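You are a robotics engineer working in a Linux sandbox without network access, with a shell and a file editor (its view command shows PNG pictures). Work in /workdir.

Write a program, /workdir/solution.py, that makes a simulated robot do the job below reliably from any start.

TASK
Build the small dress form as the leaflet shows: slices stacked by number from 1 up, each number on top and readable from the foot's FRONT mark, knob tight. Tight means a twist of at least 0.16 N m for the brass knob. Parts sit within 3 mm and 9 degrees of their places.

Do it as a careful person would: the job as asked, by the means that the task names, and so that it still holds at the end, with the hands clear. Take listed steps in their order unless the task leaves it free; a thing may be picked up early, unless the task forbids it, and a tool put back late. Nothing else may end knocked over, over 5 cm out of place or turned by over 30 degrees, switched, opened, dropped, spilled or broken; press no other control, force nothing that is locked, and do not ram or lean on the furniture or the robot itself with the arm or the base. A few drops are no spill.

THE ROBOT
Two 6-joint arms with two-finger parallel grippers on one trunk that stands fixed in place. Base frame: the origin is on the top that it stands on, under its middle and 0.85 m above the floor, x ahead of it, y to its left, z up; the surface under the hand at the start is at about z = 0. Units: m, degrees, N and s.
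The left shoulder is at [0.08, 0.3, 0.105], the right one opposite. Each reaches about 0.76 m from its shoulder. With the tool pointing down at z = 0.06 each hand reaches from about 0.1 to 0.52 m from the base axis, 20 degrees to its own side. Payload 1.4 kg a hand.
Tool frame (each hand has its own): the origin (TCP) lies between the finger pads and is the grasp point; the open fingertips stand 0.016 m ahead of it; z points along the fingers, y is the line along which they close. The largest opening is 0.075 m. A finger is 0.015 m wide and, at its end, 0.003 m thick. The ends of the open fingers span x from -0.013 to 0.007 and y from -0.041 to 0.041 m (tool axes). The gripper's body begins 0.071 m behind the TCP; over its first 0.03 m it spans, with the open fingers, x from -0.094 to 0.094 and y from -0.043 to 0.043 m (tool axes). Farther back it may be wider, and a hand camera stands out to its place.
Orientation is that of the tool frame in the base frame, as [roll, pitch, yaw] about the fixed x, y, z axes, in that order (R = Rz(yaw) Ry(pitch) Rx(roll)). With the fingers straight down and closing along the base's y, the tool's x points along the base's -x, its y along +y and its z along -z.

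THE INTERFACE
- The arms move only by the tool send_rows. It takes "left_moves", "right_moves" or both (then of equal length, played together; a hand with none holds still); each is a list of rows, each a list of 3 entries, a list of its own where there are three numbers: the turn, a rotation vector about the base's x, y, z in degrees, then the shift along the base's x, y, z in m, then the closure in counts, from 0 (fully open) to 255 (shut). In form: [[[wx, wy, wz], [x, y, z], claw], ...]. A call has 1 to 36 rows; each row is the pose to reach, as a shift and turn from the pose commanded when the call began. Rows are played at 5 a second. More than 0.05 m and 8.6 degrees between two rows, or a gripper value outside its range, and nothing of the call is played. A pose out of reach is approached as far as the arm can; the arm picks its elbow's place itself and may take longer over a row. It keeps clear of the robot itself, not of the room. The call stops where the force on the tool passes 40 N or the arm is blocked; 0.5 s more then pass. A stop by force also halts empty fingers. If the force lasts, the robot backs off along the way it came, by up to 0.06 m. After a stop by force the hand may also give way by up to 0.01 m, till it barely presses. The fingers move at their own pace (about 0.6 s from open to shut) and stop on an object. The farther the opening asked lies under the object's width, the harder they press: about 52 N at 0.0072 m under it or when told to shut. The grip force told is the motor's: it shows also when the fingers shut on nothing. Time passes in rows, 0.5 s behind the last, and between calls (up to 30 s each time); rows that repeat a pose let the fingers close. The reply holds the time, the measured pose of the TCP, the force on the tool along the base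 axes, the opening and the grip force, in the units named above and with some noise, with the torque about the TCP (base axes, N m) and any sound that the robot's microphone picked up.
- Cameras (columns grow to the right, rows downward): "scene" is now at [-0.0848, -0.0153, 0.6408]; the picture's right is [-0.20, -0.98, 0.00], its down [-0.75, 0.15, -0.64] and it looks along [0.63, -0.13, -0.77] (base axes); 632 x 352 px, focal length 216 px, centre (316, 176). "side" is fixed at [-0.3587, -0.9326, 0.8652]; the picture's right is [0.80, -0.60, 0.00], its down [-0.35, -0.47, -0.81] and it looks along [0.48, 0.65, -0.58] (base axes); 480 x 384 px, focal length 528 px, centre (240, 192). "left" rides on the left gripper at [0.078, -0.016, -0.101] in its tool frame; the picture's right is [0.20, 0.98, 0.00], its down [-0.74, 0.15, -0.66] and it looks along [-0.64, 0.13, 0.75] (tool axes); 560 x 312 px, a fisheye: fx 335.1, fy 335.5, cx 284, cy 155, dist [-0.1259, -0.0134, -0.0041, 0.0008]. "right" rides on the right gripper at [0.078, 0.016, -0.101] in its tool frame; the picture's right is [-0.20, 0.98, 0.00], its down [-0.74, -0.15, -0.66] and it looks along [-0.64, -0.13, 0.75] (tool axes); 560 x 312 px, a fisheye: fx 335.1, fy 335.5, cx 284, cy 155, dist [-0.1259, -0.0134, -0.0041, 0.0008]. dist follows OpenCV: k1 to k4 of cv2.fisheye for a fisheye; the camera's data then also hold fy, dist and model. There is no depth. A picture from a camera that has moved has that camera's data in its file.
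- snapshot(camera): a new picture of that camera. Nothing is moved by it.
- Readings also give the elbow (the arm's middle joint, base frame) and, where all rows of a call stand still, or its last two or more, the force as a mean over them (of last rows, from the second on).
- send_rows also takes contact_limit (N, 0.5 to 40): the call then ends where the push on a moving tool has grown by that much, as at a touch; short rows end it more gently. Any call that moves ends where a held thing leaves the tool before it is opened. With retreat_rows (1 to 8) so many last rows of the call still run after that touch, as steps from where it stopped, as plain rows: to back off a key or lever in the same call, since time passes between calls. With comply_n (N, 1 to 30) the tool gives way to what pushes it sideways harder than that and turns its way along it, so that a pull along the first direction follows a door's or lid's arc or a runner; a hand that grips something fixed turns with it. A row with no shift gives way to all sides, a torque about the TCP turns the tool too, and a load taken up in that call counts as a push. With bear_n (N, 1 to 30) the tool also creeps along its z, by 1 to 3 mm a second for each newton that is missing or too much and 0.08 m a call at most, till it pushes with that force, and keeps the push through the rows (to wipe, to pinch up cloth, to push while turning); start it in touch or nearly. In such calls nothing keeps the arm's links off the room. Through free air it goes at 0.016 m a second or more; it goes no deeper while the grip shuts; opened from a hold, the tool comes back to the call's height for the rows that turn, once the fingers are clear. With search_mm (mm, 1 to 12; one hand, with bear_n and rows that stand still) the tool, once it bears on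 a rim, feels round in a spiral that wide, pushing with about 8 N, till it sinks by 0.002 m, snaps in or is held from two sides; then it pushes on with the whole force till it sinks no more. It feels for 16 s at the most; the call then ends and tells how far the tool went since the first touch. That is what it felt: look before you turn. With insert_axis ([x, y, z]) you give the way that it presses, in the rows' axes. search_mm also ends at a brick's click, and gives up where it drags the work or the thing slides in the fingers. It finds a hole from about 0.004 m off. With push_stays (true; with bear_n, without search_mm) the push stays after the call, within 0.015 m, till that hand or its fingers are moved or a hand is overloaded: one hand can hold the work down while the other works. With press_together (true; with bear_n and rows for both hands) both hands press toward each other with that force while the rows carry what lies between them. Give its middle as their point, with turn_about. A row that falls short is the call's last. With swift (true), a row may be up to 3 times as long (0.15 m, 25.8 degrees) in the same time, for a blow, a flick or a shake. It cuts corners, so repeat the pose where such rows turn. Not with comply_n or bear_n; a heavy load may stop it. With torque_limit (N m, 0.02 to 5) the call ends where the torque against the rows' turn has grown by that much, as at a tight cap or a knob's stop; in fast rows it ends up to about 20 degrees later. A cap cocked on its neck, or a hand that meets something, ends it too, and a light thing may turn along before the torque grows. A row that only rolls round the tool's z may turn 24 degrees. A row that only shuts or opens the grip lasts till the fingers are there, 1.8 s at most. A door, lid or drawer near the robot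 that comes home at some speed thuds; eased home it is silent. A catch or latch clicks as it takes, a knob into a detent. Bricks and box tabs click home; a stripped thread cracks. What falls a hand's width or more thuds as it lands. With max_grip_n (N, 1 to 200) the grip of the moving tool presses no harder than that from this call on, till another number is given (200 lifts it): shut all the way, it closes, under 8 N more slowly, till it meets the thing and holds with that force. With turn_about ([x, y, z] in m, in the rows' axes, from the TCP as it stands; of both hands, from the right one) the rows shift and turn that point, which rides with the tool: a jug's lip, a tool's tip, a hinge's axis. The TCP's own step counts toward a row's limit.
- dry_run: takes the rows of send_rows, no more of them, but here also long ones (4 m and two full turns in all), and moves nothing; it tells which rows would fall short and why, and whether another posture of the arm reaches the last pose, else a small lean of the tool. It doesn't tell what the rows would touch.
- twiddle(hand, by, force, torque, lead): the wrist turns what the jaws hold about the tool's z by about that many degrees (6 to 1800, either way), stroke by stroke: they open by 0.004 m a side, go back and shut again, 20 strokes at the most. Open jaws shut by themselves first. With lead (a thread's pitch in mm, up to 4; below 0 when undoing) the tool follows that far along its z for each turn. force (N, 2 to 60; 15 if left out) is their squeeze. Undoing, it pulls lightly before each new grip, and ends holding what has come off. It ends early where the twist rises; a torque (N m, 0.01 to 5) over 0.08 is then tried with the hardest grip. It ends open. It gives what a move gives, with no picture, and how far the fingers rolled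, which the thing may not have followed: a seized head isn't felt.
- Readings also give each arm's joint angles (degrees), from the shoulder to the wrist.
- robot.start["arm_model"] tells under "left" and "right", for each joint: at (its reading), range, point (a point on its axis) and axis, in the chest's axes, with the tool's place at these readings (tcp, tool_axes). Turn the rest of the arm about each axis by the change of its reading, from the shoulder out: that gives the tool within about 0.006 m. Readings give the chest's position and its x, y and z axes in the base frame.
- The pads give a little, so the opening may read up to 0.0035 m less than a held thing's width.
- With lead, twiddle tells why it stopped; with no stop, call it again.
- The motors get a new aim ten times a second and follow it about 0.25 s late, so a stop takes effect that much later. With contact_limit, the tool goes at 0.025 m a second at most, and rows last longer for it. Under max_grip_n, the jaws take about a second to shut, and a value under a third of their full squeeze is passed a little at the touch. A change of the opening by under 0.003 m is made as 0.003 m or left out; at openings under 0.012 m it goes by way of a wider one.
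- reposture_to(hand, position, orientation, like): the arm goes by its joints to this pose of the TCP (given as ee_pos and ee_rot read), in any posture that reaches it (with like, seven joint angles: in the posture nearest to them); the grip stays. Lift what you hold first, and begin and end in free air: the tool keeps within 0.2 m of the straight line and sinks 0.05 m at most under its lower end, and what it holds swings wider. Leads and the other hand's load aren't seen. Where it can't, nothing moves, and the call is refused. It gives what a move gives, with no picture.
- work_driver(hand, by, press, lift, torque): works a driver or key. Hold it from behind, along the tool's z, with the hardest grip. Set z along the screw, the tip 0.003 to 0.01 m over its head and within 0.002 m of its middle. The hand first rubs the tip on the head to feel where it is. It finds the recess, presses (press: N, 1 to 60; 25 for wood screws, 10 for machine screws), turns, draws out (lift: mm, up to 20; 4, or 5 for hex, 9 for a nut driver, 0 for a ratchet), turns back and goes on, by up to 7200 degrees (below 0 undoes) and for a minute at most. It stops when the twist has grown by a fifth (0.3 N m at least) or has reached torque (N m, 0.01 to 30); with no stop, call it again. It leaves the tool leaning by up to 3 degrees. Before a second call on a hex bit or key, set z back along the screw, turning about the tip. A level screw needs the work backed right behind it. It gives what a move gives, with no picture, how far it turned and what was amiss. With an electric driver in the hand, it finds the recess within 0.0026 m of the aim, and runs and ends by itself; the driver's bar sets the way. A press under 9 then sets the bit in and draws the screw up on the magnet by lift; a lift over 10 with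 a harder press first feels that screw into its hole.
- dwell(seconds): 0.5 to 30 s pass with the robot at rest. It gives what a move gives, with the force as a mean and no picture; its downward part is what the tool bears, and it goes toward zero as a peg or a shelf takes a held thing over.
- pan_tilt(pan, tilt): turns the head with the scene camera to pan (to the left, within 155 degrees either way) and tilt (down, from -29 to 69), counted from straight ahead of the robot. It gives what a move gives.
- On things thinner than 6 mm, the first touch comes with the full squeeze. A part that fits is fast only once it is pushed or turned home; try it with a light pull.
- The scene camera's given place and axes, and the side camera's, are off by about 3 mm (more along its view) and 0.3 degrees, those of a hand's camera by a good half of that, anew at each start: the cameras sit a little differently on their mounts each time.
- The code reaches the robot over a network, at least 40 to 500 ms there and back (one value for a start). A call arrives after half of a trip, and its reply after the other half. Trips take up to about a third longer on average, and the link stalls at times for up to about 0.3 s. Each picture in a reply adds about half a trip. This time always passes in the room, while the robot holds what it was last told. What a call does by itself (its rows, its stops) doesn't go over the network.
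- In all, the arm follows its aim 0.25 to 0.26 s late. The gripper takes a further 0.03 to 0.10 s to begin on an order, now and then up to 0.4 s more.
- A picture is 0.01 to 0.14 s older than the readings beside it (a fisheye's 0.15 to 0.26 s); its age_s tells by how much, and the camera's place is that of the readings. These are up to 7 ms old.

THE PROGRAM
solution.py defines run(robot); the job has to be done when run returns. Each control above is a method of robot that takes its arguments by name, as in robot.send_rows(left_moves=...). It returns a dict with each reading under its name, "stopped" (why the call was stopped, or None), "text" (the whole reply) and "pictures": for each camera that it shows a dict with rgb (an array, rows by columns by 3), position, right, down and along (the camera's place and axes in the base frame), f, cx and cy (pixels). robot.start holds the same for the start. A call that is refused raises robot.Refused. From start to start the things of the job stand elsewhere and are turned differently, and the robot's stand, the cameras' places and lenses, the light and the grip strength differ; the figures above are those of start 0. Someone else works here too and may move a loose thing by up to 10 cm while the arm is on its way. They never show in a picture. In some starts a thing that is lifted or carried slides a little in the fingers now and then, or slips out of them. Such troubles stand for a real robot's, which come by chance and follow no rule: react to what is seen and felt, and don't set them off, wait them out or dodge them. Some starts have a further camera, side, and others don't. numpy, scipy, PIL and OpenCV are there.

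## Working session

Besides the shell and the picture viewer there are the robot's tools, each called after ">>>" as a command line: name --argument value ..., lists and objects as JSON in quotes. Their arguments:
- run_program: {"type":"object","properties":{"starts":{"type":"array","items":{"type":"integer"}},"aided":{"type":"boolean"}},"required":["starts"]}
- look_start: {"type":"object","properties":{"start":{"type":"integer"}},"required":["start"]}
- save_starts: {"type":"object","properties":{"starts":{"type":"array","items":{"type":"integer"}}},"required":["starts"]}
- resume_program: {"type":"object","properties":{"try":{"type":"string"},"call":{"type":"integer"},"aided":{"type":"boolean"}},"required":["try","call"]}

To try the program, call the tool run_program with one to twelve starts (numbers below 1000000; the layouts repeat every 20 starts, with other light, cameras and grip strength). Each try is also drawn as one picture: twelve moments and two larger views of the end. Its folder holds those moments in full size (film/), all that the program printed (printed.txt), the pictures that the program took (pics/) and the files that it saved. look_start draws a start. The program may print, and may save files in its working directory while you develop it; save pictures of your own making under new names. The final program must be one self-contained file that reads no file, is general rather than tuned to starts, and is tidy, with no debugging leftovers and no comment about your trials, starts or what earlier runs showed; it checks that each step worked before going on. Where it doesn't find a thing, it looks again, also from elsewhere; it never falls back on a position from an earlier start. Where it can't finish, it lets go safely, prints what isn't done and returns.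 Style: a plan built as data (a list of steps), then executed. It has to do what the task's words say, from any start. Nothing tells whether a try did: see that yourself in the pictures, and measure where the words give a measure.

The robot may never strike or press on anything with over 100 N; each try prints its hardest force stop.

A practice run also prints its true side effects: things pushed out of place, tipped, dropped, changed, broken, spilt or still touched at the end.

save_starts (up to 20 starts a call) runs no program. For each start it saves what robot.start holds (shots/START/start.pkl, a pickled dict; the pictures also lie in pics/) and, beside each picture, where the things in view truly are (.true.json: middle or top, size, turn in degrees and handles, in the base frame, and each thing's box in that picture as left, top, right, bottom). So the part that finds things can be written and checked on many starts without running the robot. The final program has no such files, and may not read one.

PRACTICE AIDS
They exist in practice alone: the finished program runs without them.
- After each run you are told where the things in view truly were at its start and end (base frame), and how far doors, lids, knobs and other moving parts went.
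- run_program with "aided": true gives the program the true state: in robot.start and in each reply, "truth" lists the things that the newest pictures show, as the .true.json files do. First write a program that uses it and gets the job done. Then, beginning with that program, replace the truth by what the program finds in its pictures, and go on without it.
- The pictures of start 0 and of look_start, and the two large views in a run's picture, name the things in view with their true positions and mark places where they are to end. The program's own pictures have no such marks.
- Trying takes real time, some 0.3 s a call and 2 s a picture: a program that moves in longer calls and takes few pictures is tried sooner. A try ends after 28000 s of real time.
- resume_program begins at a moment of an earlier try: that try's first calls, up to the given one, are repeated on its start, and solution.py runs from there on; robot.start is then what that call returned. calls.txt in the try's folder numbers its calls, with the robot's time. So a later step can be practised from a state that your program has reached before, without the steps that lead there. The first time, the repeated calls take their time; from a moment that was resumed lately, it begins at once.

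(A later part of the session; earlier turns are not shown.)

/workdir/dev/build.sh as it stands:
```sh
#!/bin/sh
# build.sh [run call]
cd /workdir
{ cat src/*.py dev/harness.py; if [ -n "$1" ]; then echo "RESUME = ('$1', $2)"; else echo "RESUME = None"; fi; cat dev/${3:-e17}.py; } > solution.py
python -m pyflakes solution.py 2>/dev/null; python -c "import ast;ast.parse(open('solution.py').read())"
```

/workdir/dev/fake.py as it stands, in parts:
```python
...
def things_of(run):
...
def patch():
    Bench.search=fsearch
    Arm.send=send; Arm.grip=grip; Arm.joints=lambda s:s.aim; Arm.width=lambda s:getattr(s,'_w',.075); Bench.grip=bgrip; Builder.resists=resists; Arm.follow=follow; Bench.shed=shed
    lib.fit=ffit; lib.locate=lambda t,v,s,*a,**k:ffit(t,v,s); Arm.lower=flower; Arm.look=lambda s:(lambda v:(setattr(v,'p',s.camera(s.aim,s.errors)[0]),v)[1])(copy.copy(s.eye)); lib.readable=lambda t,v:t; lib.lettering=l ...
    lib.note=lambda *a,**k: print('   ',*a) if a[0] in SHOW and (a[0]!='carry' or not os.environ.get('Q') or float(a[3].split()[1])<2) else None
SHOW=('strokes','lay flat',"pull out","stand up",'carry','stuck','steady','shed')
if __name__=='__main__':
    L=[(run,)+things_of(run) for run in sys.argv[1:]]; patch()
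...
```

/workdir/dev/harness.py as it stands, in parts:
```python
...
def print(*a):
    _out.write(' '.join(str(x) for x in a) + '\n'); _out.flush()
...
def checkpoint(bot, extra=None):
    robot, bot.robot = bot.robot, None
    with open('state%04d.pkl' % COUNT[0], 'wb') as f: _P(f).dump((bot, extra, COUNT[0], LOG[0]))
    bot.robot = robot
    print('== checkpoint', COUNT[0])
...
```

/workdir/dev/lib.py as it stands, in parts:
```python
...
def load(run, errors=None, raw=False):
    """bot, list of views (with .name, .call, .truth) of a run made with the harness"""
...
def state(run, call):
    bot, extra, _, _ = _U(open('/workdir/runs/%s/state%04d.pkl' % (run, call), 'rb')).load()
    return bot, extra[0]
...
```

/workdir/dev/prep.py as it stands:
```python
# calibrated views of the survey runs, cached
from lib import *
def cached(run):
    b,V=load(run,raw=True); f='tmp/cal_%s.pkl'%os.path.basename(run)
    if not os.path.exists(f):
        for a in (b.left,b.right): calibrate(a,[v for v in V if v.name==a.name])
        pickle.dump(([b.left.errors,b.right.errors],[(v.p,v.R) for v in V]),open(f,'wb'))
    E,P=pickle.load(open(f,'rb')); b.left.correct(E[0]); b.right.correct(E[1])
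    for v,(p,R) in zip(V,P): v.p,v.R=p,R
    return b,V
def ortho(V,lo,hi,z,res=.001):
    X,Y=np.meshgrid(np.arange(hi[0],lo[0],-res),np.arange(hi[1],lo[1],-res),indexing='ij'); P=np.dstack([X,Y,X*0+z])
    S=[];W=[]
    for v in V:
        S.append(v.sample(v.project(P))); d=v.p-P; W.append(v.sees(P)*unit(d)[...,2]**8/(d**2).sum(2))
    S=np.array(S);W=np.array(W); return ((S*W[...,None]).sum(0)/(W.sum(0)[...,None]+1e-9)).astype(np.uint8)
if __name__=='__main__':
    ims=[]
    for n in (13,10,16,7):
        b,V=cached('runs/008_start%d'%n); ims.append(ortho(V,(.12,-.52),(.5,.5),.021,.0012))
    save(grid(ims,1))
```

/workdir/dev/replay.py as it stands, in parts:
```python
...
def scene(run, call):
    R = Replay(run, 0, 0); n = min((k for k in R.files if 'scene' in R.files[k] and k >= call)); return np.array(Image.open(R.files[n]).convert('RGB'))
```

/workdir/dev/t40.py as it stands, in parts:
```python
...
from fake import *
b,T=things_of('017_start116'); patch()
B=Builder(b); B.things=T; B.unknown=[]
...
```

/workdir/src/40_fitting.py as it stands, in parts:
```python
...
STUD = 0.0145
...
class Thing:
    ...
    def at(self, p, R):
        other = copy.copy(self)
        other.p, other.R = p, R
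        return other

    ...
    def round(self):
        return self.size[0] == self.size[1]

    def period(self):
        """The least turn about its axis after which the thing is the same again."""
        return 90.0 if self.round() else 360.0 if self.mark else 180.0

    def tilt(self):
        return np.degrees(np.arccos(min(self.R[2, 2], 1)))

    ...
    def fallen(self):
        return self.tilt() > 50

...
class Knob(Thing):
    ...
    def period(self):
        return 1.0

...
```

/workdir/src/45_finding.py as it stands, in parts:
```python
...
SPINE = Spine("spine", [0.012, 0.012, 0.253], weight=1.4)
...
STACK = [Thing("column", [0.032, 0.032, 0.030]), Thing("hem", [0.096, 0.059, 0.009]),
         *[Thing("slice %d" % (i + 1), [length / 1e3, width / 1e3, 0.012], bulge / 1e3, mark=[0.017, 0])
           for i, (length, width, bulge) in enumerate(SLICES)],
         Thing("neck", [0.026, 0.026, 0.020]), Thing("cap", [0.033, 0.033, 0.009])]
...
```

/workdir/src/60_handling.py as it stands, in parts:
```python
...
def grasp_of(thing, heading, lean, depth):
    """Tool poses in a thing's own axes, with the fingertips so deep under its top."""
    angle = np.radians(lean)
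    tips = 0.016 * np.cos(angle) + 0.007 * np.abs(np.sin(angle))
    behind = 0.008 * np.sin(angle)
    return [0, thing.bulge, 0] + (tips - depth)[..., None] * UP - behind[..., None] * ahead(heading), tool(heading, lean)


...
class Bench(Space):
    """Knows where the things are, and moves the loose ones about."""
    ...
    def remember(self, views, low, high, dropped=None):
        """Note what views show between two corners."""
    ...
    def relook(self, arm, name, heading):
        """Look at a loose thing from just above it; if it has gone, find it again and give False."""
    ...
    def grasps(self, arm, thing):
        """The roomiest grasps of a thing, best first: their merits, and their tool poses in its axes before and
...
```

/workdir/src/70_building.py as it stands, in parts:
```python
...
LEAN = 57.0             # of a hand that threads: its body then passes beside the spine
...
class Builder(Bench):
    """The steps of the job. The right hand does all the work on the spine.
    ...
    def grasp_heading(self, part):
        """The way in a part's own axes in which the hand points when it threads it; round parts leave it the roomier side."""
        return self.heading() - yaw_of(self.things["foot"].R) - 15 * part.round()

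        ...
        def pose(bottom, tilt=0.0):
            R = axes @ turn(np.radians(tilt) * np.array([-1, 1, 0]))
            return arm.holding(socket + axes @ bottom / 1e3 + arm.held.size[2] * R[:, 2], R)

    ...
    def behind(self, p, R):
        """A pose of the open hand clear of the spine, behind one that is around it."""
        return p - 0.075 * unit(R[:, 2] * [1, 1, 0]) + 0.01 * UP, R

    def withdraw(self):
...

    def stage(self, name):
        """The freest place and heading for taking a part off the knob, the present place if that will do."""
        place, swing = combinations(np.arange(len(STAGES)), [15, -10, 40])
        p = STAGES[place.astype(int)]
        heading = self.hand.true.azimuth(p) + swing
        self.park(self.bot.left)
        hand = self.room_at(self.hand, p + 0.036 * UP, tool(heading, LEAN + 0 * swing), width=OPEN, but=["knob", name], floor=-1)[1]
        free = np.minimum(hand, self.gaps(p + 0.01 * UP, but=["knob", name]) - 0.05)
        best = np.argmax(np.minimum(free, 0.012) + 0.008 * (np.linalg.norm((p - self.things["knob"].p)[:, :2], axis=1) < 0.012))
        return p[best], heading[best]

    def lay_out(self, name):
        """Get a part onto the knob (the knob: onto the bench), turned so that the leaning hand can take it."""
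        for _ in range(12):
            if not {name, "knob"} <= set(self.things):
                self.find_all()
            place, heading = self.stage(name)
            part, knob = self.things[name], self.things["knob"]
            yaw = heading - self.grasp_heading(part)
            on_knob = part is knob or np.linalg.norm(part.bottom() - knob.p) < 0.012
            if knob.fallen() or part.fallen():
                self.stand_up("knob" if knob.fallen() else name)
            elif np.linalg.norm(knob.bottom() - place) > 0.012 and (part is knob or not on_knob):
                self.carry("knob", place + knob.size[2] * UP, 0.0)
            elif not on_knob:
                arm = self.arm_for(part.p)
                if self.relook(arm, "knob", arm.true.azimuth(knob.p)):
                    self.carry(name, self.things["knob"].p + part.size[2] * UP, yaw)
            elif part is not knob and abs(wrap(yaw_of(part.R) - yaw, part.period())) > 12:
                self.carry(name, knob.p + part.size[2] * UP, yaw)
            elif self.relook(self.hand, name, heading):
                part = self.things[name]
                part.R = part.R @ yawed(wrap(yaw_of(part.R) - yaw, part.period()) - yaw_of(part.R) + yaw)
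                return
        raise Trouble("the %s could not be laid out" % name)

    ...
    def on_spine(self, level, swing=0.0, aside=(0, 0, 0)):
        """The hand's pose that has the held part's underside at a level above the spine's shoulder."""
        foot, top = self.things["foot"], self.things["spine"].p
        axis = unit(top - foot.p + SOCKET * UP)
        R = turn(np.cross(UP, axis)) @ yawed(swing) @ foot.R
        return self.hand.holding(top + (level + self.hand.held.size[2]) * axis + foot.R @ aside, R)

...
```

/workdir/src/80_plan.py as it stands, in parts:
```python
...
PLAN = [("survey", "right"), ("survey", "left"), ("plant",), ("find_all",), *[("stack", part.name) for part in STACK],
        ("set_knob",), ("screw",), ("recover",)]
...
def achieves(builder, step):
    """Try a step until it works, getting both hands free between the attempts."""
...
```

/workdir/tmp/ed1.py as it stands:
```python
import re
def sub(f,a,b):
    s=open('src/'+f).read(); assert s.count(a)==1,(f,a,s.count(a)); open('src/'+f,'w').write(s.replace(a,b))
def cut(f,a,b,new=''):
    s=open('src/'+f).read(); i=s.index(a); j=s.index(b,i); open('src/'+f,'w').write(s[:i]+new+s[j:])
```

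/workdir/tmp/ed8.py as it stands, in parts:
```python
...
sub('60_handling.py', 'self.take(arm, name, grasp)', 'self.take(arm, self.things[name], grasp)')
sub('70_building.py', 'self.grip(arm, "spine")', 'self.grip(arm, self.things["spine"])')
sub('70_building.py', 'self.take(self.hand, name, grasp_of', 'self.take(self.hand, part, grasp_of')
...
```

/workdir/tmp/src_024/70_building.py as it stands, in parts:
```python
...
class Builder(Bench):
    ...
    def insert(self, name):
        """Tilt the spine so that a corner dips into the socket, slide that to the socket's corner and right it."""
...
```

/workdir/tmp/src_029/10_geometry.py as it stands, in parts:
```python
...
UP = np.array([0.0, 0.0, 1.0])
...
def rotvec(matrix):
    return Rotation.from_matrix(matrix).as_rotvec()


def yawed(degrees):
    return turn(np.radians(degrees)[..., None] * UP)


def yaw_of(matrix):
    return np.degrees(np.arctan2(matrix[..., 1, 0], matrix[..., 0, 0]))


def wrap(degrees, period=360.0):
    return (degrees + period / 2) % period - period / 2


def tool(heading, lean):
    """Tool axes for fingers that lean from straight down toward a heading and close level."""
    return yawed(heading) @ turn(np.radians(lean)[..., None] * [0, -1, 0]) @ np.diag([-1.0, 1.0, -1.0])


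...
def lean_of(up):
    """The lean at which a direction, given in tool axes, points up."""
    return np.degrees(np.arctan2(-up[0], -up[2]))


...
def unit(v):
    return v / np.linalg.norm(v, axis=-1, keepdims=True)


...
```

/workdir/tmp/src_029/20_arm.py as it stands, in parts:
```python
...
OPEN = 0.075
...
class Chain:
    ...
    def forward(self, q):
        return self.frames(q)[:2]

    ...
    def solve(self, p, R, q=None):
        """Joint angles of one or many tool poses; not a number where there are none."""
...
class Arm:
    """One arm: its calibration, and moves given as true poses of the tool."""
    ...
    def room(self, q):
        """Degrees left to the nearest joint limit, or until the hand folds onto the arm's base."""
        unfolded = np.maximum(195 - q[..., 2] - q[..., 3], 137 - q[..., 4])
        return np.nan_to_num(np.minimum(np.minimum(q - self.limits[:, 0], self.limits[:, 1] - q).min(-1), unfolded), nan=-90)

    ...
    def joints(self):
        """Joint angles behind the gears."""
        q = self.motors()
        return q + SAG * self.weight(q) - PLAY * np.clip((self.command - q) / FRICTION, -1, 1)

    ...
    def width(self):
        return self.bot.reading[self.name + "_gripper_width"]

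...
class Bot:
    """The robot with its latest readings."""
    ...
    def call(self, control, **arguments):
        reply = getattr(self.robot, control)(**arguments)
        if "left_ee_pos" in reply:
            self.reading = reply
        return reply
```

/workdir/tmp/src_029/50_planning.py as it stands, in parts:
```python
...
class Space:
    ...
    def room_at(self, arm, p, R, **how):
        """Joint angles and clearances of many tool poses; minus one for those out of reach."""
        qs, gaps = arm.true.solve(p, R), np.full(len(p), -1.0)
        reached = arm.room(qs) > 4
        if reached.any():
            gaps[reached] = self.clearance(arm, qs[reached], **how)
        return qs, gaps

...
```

```bash
cd /workdir && cat > tmp/ed.py <<'E'
import sys; sys.path.insert(0,'dev')
from ed1 import *
sub('70_building.py','''    def stage(self, name):''','''    def room_to_take(self, name, p, headings):
        """The gaps around a leaning hand that takes a part off the knob, if that stands at p."""
        R = tool(headings, LEAN + 0 * headings)
        return self.room_at(self.hand, p + 0.036 * UP, R, width=OPEN, but=["knob", name], floor=-1)[1]

    def stage(self, name):''')
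sub('70_building.py','''        hand = self.room_at(self.hand, p + 0.036 * UP, tool(heading, LEAN + 0 * swing), width=OPEN, but=["knob", name], floor=-1)[1]
        free = np.minimum(hand, self.gaps''','''        free = np.minimum(self.room_to_take(name, p, heading), self.gaps''')
sub('70_building.py','''            on_knob = part is knob or''','''            off = wrap(yaw_of(part.R) - yaw, part.period())
            handy = abs(off) < 12 or abs(off) < 35 and self.room_to_take(name, place[None], np.array([heading + off]))[0] > 0.008
            on_knob = part is knob or''')
sub('70_building.py','''            elif part is not knob and abs(wrap(yaw_of(part.R) - yaw, part.period())) > 12:''','''            elif not handy:''')
sub('70_building.py','''            elif self.relook(self.hand, name, heading):''','''            elif self.relook(self.hand, name, heading + off):''')
E
python tmp/ed.py; cat > dev/a7.py <<'E'
import fake
from fake import *
b,T=things_of('017_start116'); patch(); B=Builder(b); B.things=T; B.unknown=[]; arm=B.hand
f0=T['foot']
for yaw in (-92,-86,-80):
    print('yaw',yaw,'rows x 180..380, cols y -90..50')
    for x in range(180,381,20):
        row=[]
        for y in range(-90,51,20):
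            T['foot']=f0.at(np.array([x,y,36])/1e3,yawed(float(yaw))); T['spine']=SPINE.at(np.array([x,y,261])/1e3,np.eye(3)); m=99
            for part in (STACK[1],STACK[10]):
                gp,gR=grasp_of(part,np.array(B.grasp_heading(part)),np.array(LEAN),.01); arm.held=part.at(-gR.T@gp,gR.T)
                for lv in (STUD+.03,0,-.1,-.19):
                    p,R=B.on_spine(lv); m=min(m,arm.room(arm.true.solve(p,R)))
                    if lv<=0: m=min(m,arm.room(arm.true.solve(*B.behind(p,R))))
            row.append('%4.0f'%m)
        print(x,*row)
E
(FOOT="-95,0,0 -70,60,5 -60,30,10 -45,0,0" Q=1 python dev/fake.py 017_start116 > tmp/f1.txt 2>&1 & python dev/a7.py; wait); cat tmp/f1.txt | grep -v "^017\|steady\|pull out" | cut -c1-200 | uniq
```

```text
yaw -92 rows x 180..380, cols y -90..50
180  -11    2   12   20   23   24   25   26
200  -10    1   11   18   24   26   27   29
220   -9    1   10   17   23   28   30   31
240   -9    1    9   16   22   27   31   34
260   -8    1    8   15   21   26   30   33
280   -8    0    8   14   20   25   29   31
300   -8   -0    7   13   19   23   27   29
320   -8   -1    6   12   17   22   26   27
340   -8   -1    5   11   16   20   24   25
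360   -9   -3    4    9   14   18   21   21
380  -10   -4    2    7   12   15   16   17
yaw -86 rows x 180..380, cols y -90..50
180  -18   -6    4   13   20   25   28   30
200  -18   -7    3   11   18   24   28   32
220  -17   -8    2   10   16   22   27   31
240  -17   -8    0    8   15   20   25   29
260  -17   -9   -1    7   13   19   23   27
280  -17   -9   -2    5   11   17   22   25
300  -17  -10   -3    4   10   15   20   23
320  -18  -11   -4    2    8   13   17   21
340  -19  -12   -6   -0    5   10   15   17
360  -20  -14   -8   -3    3    8   11   12
380  -23  -17  -11   -5   -0    4    4  -90
yaw -80 rows x 180..380, cols y -90..50
180  -25  -14   -4    5   13   19   24   28
200  -25  -15   -6    3   10   17   22   26
220  -24  -16   -7    1    8   14   20   24
240  -24  -17   -9   -1    6   12   17   22
260  -25  -18  -10   -3    4   10   15   19
280  -25  -19  -12   -5    1    7   12   17
300  -26  -20  -13   -7   -1    5   10   14
320  -28  -22  -16   -9   -4    2    7   11
340  -30  -24  -18  -12   -7   -2    3    6
360  -33  -27  -22  -16  -11   -6   -7  -90
380  -90  -90  -90  -90  -90  -90  -90  -90
foot -95,0,0 [178.74 -36.9   37.14]
    carry slice 1 left merit 1.4 heading 90 lean 0 roll -0 to yaw -106
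    carry slice 2 right merit -2.2 heading 90 lean -15 roll 0 to yaw -31
    carry slice 2 left merit 0.8 heading -31 lean 15 roll 0 to yaw -106
    carry slice 3 left merit 0.8 heading -11 lean 15 roll 1 to yaw -106
    carry slice 4 left merit 1.4 heading 90 lean 0 roll -0 to yaw -106
    carry slice 5 right merit -8.6 heading 0 lean -28 roll 0 to yaw -76
    carry slice 5 left merit 0.8 heading -76 lean 15 roll 0 to yaw -106
    carry slice 7 left merit 1.4 heading 92 lean 1 roll -1 to yaw -121
    carry slice 12 left merit 0.2 heading -20 lean -15 roll 1 to yaw -91
    carry slice 13 left merit 1.3 heading 91 lean 1 roll -2 to yaw -106
    carry neck right merit -0.8 heading 125 lean -5 roll 3 to yaw -121
    strokes 0.0 -75.0
  cpu 35.717559814453125 sim 2286.8
foot -70,60,5 [203.74  23.1   37.14]
    carry slice 1 left merit 1.4 heading 90 lean 0 roll -0 to yaw -106
    carry slice 2 right merit -2.2 heading 90 lean -15 roll 0 to yaw -31
    carry slice 2 left merit 0.8 heading -31 lean 15 roll 0 to yaw -106
    carry slice 3 left merit 0.8 heading -11 lean 15 roll 1 to yaw -106
    carry slice 4 left merit 1.4 heading 90 lean 0 roll -0 to yaw -106
    carry slice 5 right merit -7.1 heading 0 lean -28 roll 0 to yaw 164
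    carry slice 5 left merit 0.8 heading -16 lean 15 roll 0 to yaw -136
    carry slice 7 left merit 1.4 heading 92 lean 1 roll -1 to yaw -121
    carry slice 12 left merit 0.2 heading -20 lean -15 roll 1 to yaw -91
    carry slice 13 left merit 1.3 heading 91 lean 1 roll -2 to yaw -106
    carry neck right merit -0.8 heading 125 lean -5 roll 3 to yaw -121
    strokes 0.0 -80.0
  cpu 37.18357992172241 sim 2313.0
foot -60,30,10 [213.74  -6.9   37.14]
    carry slice 1 left merit 1.4 heading 90 lean 0 roll -0 to yaw -106
    carry slice 2 right merit -2.9 heading -90 lean 33 roll -0 to yaw -31
    carry slice 2 left merit 0.8 heading -31 lean 15 roll 0 to yaw -106
    carry slice 3 left merit 0.8 heading -11 lean 15 roll 1 to yaw -106
    carry slice 4 left merit 1.4 heading 90 lean 0 roll -0 to yaw -106
    carry slice 5 right merit -8.6 heading 0 lean -28 roll 0 to yaw -76
    carry slice 5 left merit 0.8 heading -76 lean 15 roll 0 to yaw -106
    carry slice 7 left merit 1.4 heading 92 lean 1 roll -1 to yaw -121
    carry slice 12 left merit 0.2 heading -20 lean -15 roll 1 to yaw -91
    carry slice 13 left merit 1.3 heading 91 lean 1 roll -2 to yaw -106
    carry neck right merit -0.8 heading 125 lean -5 roll 3 to yaw -121
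    strokes 0.0 -80.0
  cpu 33.916897773742676 sim 2318.4
foot -45,0,0 [228.74 -36.9   37.14]
    carry slice 2 right merit -3.5 heading -90 lean 33 roll -0 to yaw 168
    carry slice 2 left merit -0.4 heading -12 lean 15 roll 0 to yaw -132
    carry slice 5 right merit -9.5 heading 0 lean -28 roll 0 to yaw -27
    carry slice 5 right merit 0.2 heading -27 lean -0 roll 0 to yaw -42
    carry neck right merit -2.2 heading -108 lean -17 roll -3 to yaw 83
    strokes 0.0 -80.0
  cpu 88.05382776260376 sim 2564.0
```

```bash
cd /workdir && cat > dev/a7.py <<'E'
import fake
from fake import *
b,T=things_of('017_start116'); patch(); B=Builder(b); B.things=T; B.unknown=[]; arm=B.hand
f0=T['foot']
def margins(x,y,yaw):
    T['foot']=f0.at(np.array([x,y,36])/1e3,yawed(float(yaw))); T['spine']=SPINE.at(np.array([x,y,261])/1e3,np.eye(3)); out=[]
    part=STACK[1]; gp,gR=grasp_of(part,np.array(B.grasp_heading(part)),np.array(LEAN),.01); arm.held=part.at(-gR.T@gp,gR.T)
    for lv in (STUD+.03,0,-.1,-.195):
        p,R=B.on_spine(lv); q=arm.true.solve(p,R); out.append(arm.room(q))
        if lv<=0: q2=arm.true.solve(*B.behind(p,R)); out.append(arm.room(q2))
    return np.round(out),q,q2
if __name__=='__main__':
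  for n in range(20):
    f=[f for f in glob.glob('shots/*/pics/*scene.true.json') if int(f.split('/')[1])%20==n]
    if not f: print(n,'-'); continue
    t=json.load(open(f[0])); t=(t if isinstance(t,list) else t['things'])[0]; c=np.array(t.get('centre',t.get('middle')))*1e3; yaw=t.get('yaw',t.get('turn'))
    m,q,q2=margins(c[0],c[1],yaw); print(n,c[:2],yaw,m,q.round(),q2.round())
E
python dev/a7.py; grep -h "survey right" runs/029*/out.txt | cut -c1-200 | sed 's/.*\(\S\+ \+\S\+ \+\S\+ \+\S\+ \+\S\+\] shift\)/\1/' | head -12
```

```text
0 [285. -20.] -90.0 [22. 33. 15. 45. 36. 41. 36.] [ 36.  -5. 134.   9.  47. -38.] [ 21. -12. 135.  28.  38. -57.]
1 [270. -27.] -83.0 [15. 26.  3. 40. 26. 40. 33.] [ 35.  -5. 133.  16.  42. -47.] [ 19.  -8. 130.  40.  35. -70.]
2 [285. -20.] -90.0 [22. 33. 15. 45. 36. 41. 36.] [ 36.  -5. 134.   9.  47. -38.] [ 21. -12. 135.  28.  38. -57.]
3 [274. -38.] -92.0 [22. 33. 12. 45. 34. 36. 36.] [ 35. -11. 139.   9.  47. -38.] [ 18. -18. 138.  31.  38. -58.]
4 [271. -32.] -89.0 [21. 31. 10. 44. 32. 38. 35.] [ 35.  -9. 137.  11.  46. -40.] [ 19. -15. 136.  33.  37. -61.]
5 [274. -38.] -91.0 [21. 32. 11. 44. 33. 37. 35.] [ 34. -10. 138.  10.  47. -39.] [ 18. -17. 137.  32.  37. -60.]
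6 [272. -23.] -91.0 [24. 35. 16. 46. 37. 38. 37.] [ 37.  -9. 137.   7.  49. -36.] [ 22. -17. 138.  27.  39. -54.]
7 [272. -24.] -88.0 [21. 32. 11. 44. 34. 40. 35.] [ 36.  -7. 135.  10.  46. -40.] [ 21. -13. 135.  32.  37. -60.]
8 [272. -21.] -89.0 [22. 33. 14. 45. 36. 39. 36.] [ 37.  -7. 136.   9.  47. -38.] [ 22. -14. 136.  29.  38. -57.]
9 [285. -20.] -90.0 [22. 33. 15. 45. 36. 41. 36.] [ 36.  -5. 134.   9.  47. -38.] [ 21. -12. 135.  28.  38. -57.]
10 [285. -20.] -90.0 [22. 33. 15. 45. 36. 41. 36.] [ 36.  -5. 134.   9.  47. -38.] [ 21. -12. 135.  28.  38. -57.]
11 [272. -27.] -91.0 [23. 34. 15. 46. 37. 38. 37.] [ 37.  -9. 137.   8.  48. -37.] [ 21. -17. 138.  29.  39. -55.]
12 [276. -39.] -91.0 [21. 32. 11. 44. 33. 37. 35.] [ 34. -10. 138.  10.  46. -39.] [ 17. -16. 137.  33.  37. -60.]
13 [274. -29.] -84.0 [15. 26.  3. 40. 26. 40. 33.] [ 34.  -5. 133.  16.  42. -47.] [ 18.  -8. 130.  39.  35. -70.]
14 [285. -20.] -90.0 [22. 33. 15. 45. 36. 41. 36.] [ 36.  -5. 134.   9.  47. -38.] [ 21. -12. 135.  28.  38. -57.]
15 [271. -30.] -84.0 [15. 26.  3. 40. 26. 40. 33.] [ 34.  -6. 133.  16.  42. -47.] [ 18.  -9. 131.  39.  35. -70.]
16 [276. -37.] -91.0 [22. 32. 11. 44. 33. 38. 35.] [ 34. -10. 137.  10.  47. -39.] [ 18. -16. 137.  32.  37. -59.]
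17 [279. -33.] -86.0 [16. 27.  5. 41. 28. 41. 33.] [ 33.  -6. 133.  15.  43. -46.] [ 17.  -9. 131.  38.  35. -68.]
18 [285. -20.] -90.0 [22. 33. 15. 45. 36. 41. 36.] [ 36.  -5. 134.   9.  47. -38.] [ 21. -12. 135.  28.  38. -57.]
19 [276. -30.] -92.0 [24. 34. 15. 46. 37. 37. 37.] [ 36.  -9. 138.   8.  48. -36.] [ 20. -17. 138.  28.  39. -55.]
#59 survey right [-0.01  0.4  -0.75 -1.86 -0.94  1.78  1.44 -0.38 -1.36 -0.07 -0.18  0.04 -8.78 -4.02 -3.62  0.1  -1.1 ] shift [ 0.    0.   -0.74] foot [283.32 -20.31  36.74] -90.10650444675089 0.8888
#58 survey right [ 0.    0.12 -1.1   0.31  0.51  0.73  1.72 -0.78 -3.98  0.08 -0.21  0.05 -0.9   1.02 -6.41  0.1  -1.1 ] shift [0.   0.   0.61] foot [286.71 -19.65  35.39] -90.23125320031622 0.8377192
#58 survey right [ 0.01  0.06  0.36  1.67  1.72  0.97 -0.81 -1.21 -1.75  0.05 -0.16  0.05 10.32  4.37 -2.65  0.1  -1.1 ] shift [0.   0.   0.59] foot [274.58 -37.47  35.41] -92.32982076211951 0.8792452
#58 survey right [-0.   -0.13  0.35  1.02 -0.83 -1.53 -2.99  1.14 -3.02 -0.    0.02 -0.07  7.73 -1.04 -3.87  0.1  -1.1 ] shift [ 0.   0.  -0.1] foot [270.27 -31.77  36.1 ] -88.64617017266904 0.8533653
#58 survey right [ -0.01   0.85  -0.24  -5.41  -1.08   1.72  -0.4    2.62  -0.92   0.08   0.    -0.08 -21.88  -4.53  -0.88   0.1   -1.1 ] shift [ 0.   -0.   -4.98] foot [272.06 -39.25  40.98] -90.5375
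9 -2.97 -9.48  0.1  -1.09] shift [-0.  -0.   1.8] foot [272.08 -22.99  34.2 ] -87.6695229161744 0.57377049
#58 survey right [-0.02  0.46 -0.12 -0.29 -2.49  1.74 -1.69  0.41 -1.18  0.15 -0.06 -0.01  0.25 -8.3  -2.54  0.1  -1.1 ] shift [ 0.   0.  -0.9] foot [280.88 -21.51  36.9 ] -89.82042624208158 0.8526912
#58 survey right [ 0.    0.84 -0.12  2.39 -0.01 -0.14  1.68 -0.74 -2.72 -0.03 -0.04  0.04 11.22  0.3  -2.33  0.1  -1.1 ] shift [ 0.    0.   -0.82] foot [273.14 -26.05  36.82] -91.46520342538048 0.7293
2 -0.45 -7.55  0.1  -1.09] shift [ 0.   -0.    0.33] foot [277.35 -38.75  35.67] -90.52228263982097 0.7995
#58 survey right [-0.01  0.32 -0.01  1.3  -0.31  2.11  2.41  2.75 -2.49 -0.2   0.05 -0.07  7.28 -2.29 -2.78  0.1  -1.1 ] shift [0.   0.   0.12] foot [275.11 -37.6   35.88] -92.06111574018963 0.8084632
#58 survey right [-0.01  0.06  0.43  2.66 -1.83 -2.87 -5.74 -1.27  0.42  0.08 -0.11 -0.01 14.74 -2.81 -5.53  0.1  -1.1 ] shift [ 0.    0.   -1.43] foot [281.78 -20.96  37.43] -89.32407954410583 0.8125
8  6.21 -6.98  0.1  -1.09] shift [ 0.   -0.   -0.07] foot [277.02 -28.1   36.07] -92.88417660977755 0.6608
```

```bash
cd /workdir && cat > tmp/ed.py <<'E'
import sys; sys.path.insert(0,'dev')
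from ed1 import *
sub('70_building.py','''        """A pose of the open hand clear of the spine, behind one that is around it."""
        return p - 0.075 * unit(R[:, 2] * [1, 1, 0]) + 0.01 * UP, R
''','''        """A pose of the open hand clear of the spine, behind one that is around it and easier on the wrist."""
        return p - 0.075 * unit(R[:, 2] * [1, 1, 0]) + 0.01 * UP, yawed(-8.0) @ R
''')
E
python tmp/ed.py; for f in $(grep -l "held thing left" runs/*/out.txt); do echo "== $f"; grep -B4 "stop .*held thing left" $f | grep -v "trim\|checkpoint" | cut -c1-130 | tail -3; done; ls -d runs/02[5-9]* | wc -l; cat dev/e28.py; ls dev/e*.py
```

```text
== runs/024_start104/out.txt
#299 at slice 1 [-0.59 -0.57 -0.13]
#300 grip slice 1 0.0568 [-2.53  0.41  6.9 ]
   !! stop 301 stopped in row 6 (right hand): the held thing left the tool; the commanded pose is now the measured one
== runs/024_start107/out.txt
#148 at knob [-0.09  0.29  2.13]
#149 grip knob 0.0285 [0.65 0.05 2.31]
   !! stop 150 stopped in row 7 (right hand): the held thing left the tool; the commanded pose is now the measured one
== runs/025_start126/out.txt
#923 at slice 13 [0.05 0.36 0.12]
#924 grip slice 13 0.0325 [-0.27 -1.05  6.12]
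   !! stop 926 stopped in row 12 (left hand): the held thing left the tool; the commanded pose is now the measured one
== runs/025_start127/out.txt
#1379 at slice 12 [-0.31  1.05  0.84]
#1380 grip slice 12 0.0407 [-1.06 -0.8   6.83]
   !! stop 1381 stopped in row 6 (left hand): the held thing left the tool; the commanded pose is now the measured one
== runs/025_start131/out.txt
#158 at knob [ 0.72 -0.94  0.36]
#159 grip knob 0.0288 [-0.54  1.08  0.36]
   !! stop 160 stopped in row 6 (right hand): the held thing left the tool; the commanded pose is now the measured one
== runs/025_start134/out.txt
#1066 at cap [-1.5  -0.06 -2.39]
#1067 grip cap 0.0315 [-0.72 -1.28  6.7 ]
   !! stop 1069 stopped in row 14 (right hand): the held thing left the tool; the commanded pose is now the measured one
== runs/027_start122/out.txt
#157 at knob [-0.25 -0.21  0.64]
#158 grip knob 0.0284 [0.3  0.3  0.66]
   !! stop 159 stopped in row 7 (right hand): the held thing left the tool; the commanded pose is now the measured one
== runs/027_start149/out.txt
#511 at knob [ 0.5  -0.62  0.89]
#512 grip knob 0.0284 [-7.61  0.06  8.45]
   !! stop 513 stopped in row 5 (left hand): the held thing left the tool; the commanded pose is now the measured one
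== runs/029_start203/out.txt
#419 at slice 2 [0.74 0.28 0.87]
#420 grip slice 2 0.0546 [-1.35  2.5   6.76]
   !! stop 422 stopped in row 6 (right hand): the held thing left the tool; the commanded pose is now the measured one
== runs/029_start218/out.txt
#1120 at knob [ 0.56 -0.45  0.03]
#1121 grip knob 0.0283 [-5.29  0.38  4.31]
   !! stop 1122 stopped in row 5 (right hand): the held thing left the tool; the commanded pose is now the measured one
48
_note = note
def note(*a, **k):
    _note(*a, **k)
def do(b, B, f, *a, tries=3):
    for attempt in range(tries):
        print('STEP', getattr(f, '__name__', f), a, b.reading['time'])
        try:
            f(*a); return True
        except Trouble as trouble:
            print('TROUBLE #%d' % COUNT[0], trouble); b.call('snapshot', camera='scene'); checkpoint(b, (B, 0))
            for again in range(3):
                try: B.recover(); break
                except Trouble as trouble: print('TROUBLE in recover #%d' % COUNT[0], trouble)
    print('GAVE UP'); return False
def tell(name):
    for t in TRUTH['now'] or []:
        if name.split()[0] in t['name'] and (' ' not in name or name.split()[1] in t['name'].split()): print('   truth', t['name'], t['centre'], t['yaw'], t['tilt'])
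def probe(b):
    arm = b.right; rng = np.random.default_rng(int(abs(b.reading['right_ee_pos'][0]) * 1e6 + abs(b.reading['left_ee_pos'][2]) * 1e5)); out = []; t0 = time.time()
    q0 = arm.motors(); p0, R0 = arm.model.forward(q0)
    while len(out) < 450:
        q = rng.uniform([-60, -60, 110, -80, 20, -110], [150, 50, 170, 80, 160, 110])
        C, r = arm.balls(q[None], .075)
        if (C[0, :, 2] - r).min() < 0: continue
        qs = np.linspace(q0, q, 31)[1:]
        moves = [[np.degrees(rotvec(R @ R0.T)).tolist(), (p - p0).tolist(), 0] for p, R in map(arm.model.forward, qs)]
        try: r = b.robot.dry_run(right_moves=moves); out.append((qs, r['text']))
        except Exception as e: out.append((qs, 'REFUSED %s' % e))
    pickle.dump(out, open('probe.pkl', 'wb'))
@guarded
def run(robot):
    b = Bot(robot); B = Builder(b)
    if abs(robot.start['truth'][2]['yaw'] + 90) < 1: return probe(b)
    for step in PLAN[:4]:
        if not do(b, B, getattr(B, step[0]), *step[1:]): return
    checkpoint(b, (B, 4))
    for name in ('column', 'neck', 'cap'):
        t = B.things[name]; m = B.grasps(B.arm_for(t.p), t)[0][0]; print(name, m)
        if m < .0025:
            def pull(name):
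                P = level_grid([.2, -.34], [.4, -.08], .02, MAT).reshape(-1, 3); t = B.things[name]
                B.carry(name, P[np.argmax(B.gaps(P, [name]))] + t.size[2] * UP, 0.)
            do(b, B, pull, name); b.call('snapshot', camera='scene')
    B.recover(); b.call('snapshot', camera='scene'); print('DONE', b.reading['time'])
dev/e10.py
dev/e11.py
dev/e12.py
dev/e13.py
dev/e14.py
dev/e15.py
dev/e16.py
dev/e17.py
dev/e18.py
dev/e19.py
dev/e20.py
dev/e21.py
dev/e27.py
dev/e28.py
dev/e29.py
dev/ed1.py
```

```bash
cd /workdir && cat > dev/e30.py <<'E'


# drop practice: parts are let go on purpose soon after they were lifted, to exercise the recovery
RNG = [None]; WANT = {}; SINCE = [0, None]
_grip2 = Bench.grip
def _gripped(self, arm, thing):
    _grip2(self, arm, thing)
    SINCE[0], SINCE[1] = 0, None
    on_knob = arm is self.hand and lean_of(arm.held.R[:, 2]) > 50 and not arm.origin.fallen()
    plain = arm.origin.tilt() < 8 and not getattr(arm.origin, 'face_down', False) and not isinstance(thing, Wall)
    if WANT.get(thing.name) and plain and (WANT[thing.name][0] == 'lean') == bool(on_knob):
        SINCE[1] = int(RNG[0].integers(1, 3)); WANT[thing.name].pop(0)
Bench.grip = _gripped
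_send2 = Arm.send
def _sent(self, commands, **options):
    if self.held is not None and SINCE[1]:
        SINCE[0] += 1
        if SINCE[0] == SINCE[1]:
            SINCE[1] = None
            commands = np.clip(commands, self.limits[:, 0] + 0.3, self.limits[:, 1] - 0.3)
            rows = [q for a, b in zip([self.command, *commands], commands) for q in self.rows(a, b)]
            k = min(3 if SINCE[0] == 1 else int(RNG[0].integers(2, 10)), len(rows) - 1); rows = rows[:k + 3]
            p0, R0 = self.model.forward(self.command); shut = self.claw
            opened = int(255 * (1 - min(self.width() + .008, OPEN) / OPEN))
            moves = [[np.degrees(rotvec(R @ R0.T)).tolist(), (p - p0).tolist(), shut if i < k else opened] for i, (p, R) in enumerate(map(self.model.forward, rows))]
            self.bot.call('send_rows', **{self.name + '_moves': moves}); self.command = rows[-1]; self.aim = self.joints()
            print('DROP #%d' % COUNT[0], self.held.name, 'move', SINCE[0], 'row', k, self.pose()[0] * 1e3, 'lean %.0f' % lean_of(self.held.R[:, 2]))
            _send2(self, [self.command] * 4)
            return False
    return _send2(self, commands, **options)
Arm.send = _sent
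_works = works
def works(builder, step):
    b = builder.bot
    print('STEP', step, b.reading['time'], '#%d' % COUNT[0], 'cpu %.0f' % time.process_time())
    ok = _works(builder, step)
    if not ok: print('TROUBLE #%d' % COUNT[0], step)
    if not ok or step[0] == 'plant': b.call('snapshot', camera='scene')
    if not ok or step[0] != 'recover': checkpoint(b, (builder, 0))
    return ok
@guarded
def run(robot):
    global ATTEMPTS
    ATTEMPTS = 7
    rng = RNG[0] = np.random.default_rng(int(abs(robot.start['right_ee_pos'][0]) * 1e6 + abs(robot.start['left_ee_pos'][2]) * 1e5))
    B = Builder(Bot(robot))
    for step in PLAN[:4]:
        if not achieves(B, step): return print('GAVE UP', step)
    order = [0] + [int(i) for i in rng.permutation(np.arange(1, len(STACK)))]
    if STACK[order[1]].round(): order[1], order[2] = order[2], order[1]
    STACK[:] = [STACK[i] for i in order]
    for part in STACK[1:]: WANT[part.name] = [['top', 'lean'], ['lean', 'lean'], ['lean', 'top']][int(rng.integers(3))]
    WANT['knob'] = ['top'] * int(rng.random() < .5); WANT['column'] = [['top', 'lean'][int(rng.integers(2))]] * int(rng.random() < .3)
    for part in STACK:
        if B.bot.reading['time'] > 1650: break
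        if not achieves(B, ('stack', part.name)): return print('GAVE UP', part.name)
    print('DONE', len(B.stacked), B.bot.reading['time'])
E
dev/build.sh "" "" e30; cat > dev/a8.py <<'E'
import fake
from fake import *
b,B=lib.state('029_start203',427); patch(); lib.note=lambda *a,**k: print('   ',*a)
V=[v for v in lib.load('runs/029_start203')[1] if 459<=v.call<=471]
import importlib
E
cat > dev/a8.py <<'E'
# recovery of the leaning slice from the logged state, planning only
import fake
from fake import *
b,B=lib.state('029_start203',427); V=[v for v in lib.load('runs/029_start203')[1] if 431<=v.call<=443]
B.remember(V,[.06,-.1],[.3,.15],'slice 2'); t=B.things['slice 2']; print(t.p,t.tilt(),t.support,B.things['knob'].p)
patch(); lib.note=lambda *a,**k: print('   ',*a) if a[0] in ('carry','lay flat','stuck') else None
for a in b.arms: print(a.name,B.grasps(a,t)[0][:3]*1e3)
def fs(s,n): raise SystemExit
Bench.search=fs
t0=time.time()
try: B.lay_out('slice 2')
finally: print(time.time()-t0)
E
python dev/a8.py
```

```text
found {'slice 2': 0.75}
[0.11 0.01 0.02] 27.532774105294983 0.7488151658767772 [0.15 0.03 0.02]
left [-53.01 -60.67 -64.87]
right [  0.21 -14.15 -24.58]
    lay flat slice 2 left 260.0 300.0 0.0 gap 7.6 room 20.5 downhill 0.72
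1.920483112335205
```

```bash
cd /workdir && cp -r src tmp/src_030 && dev/build.sh "" "" e30 && (Q=1 python dev/fake.py 017_start109 | cut -c1-150)
```

```text
foot 0,0,0 [280.41 -21.09  38.01]
017_start109
    carry slice 2 right merit -4.7 heading -87 lean 32 roll -0 to yaw 135
    carry slice 2 left merit -1.0 heading -45 lean 15 roll 0 to yaw -150
    carry slice 13 left merit -1.0 heading 1 lean 15 roll 0 to yaw -150
    strokes 0.0 -80.0
    steady [-0.69  2.74  5.32  6.76  5.31  3.68  0.31]
  cpu 63.44604754447937 sim 2416.4
```

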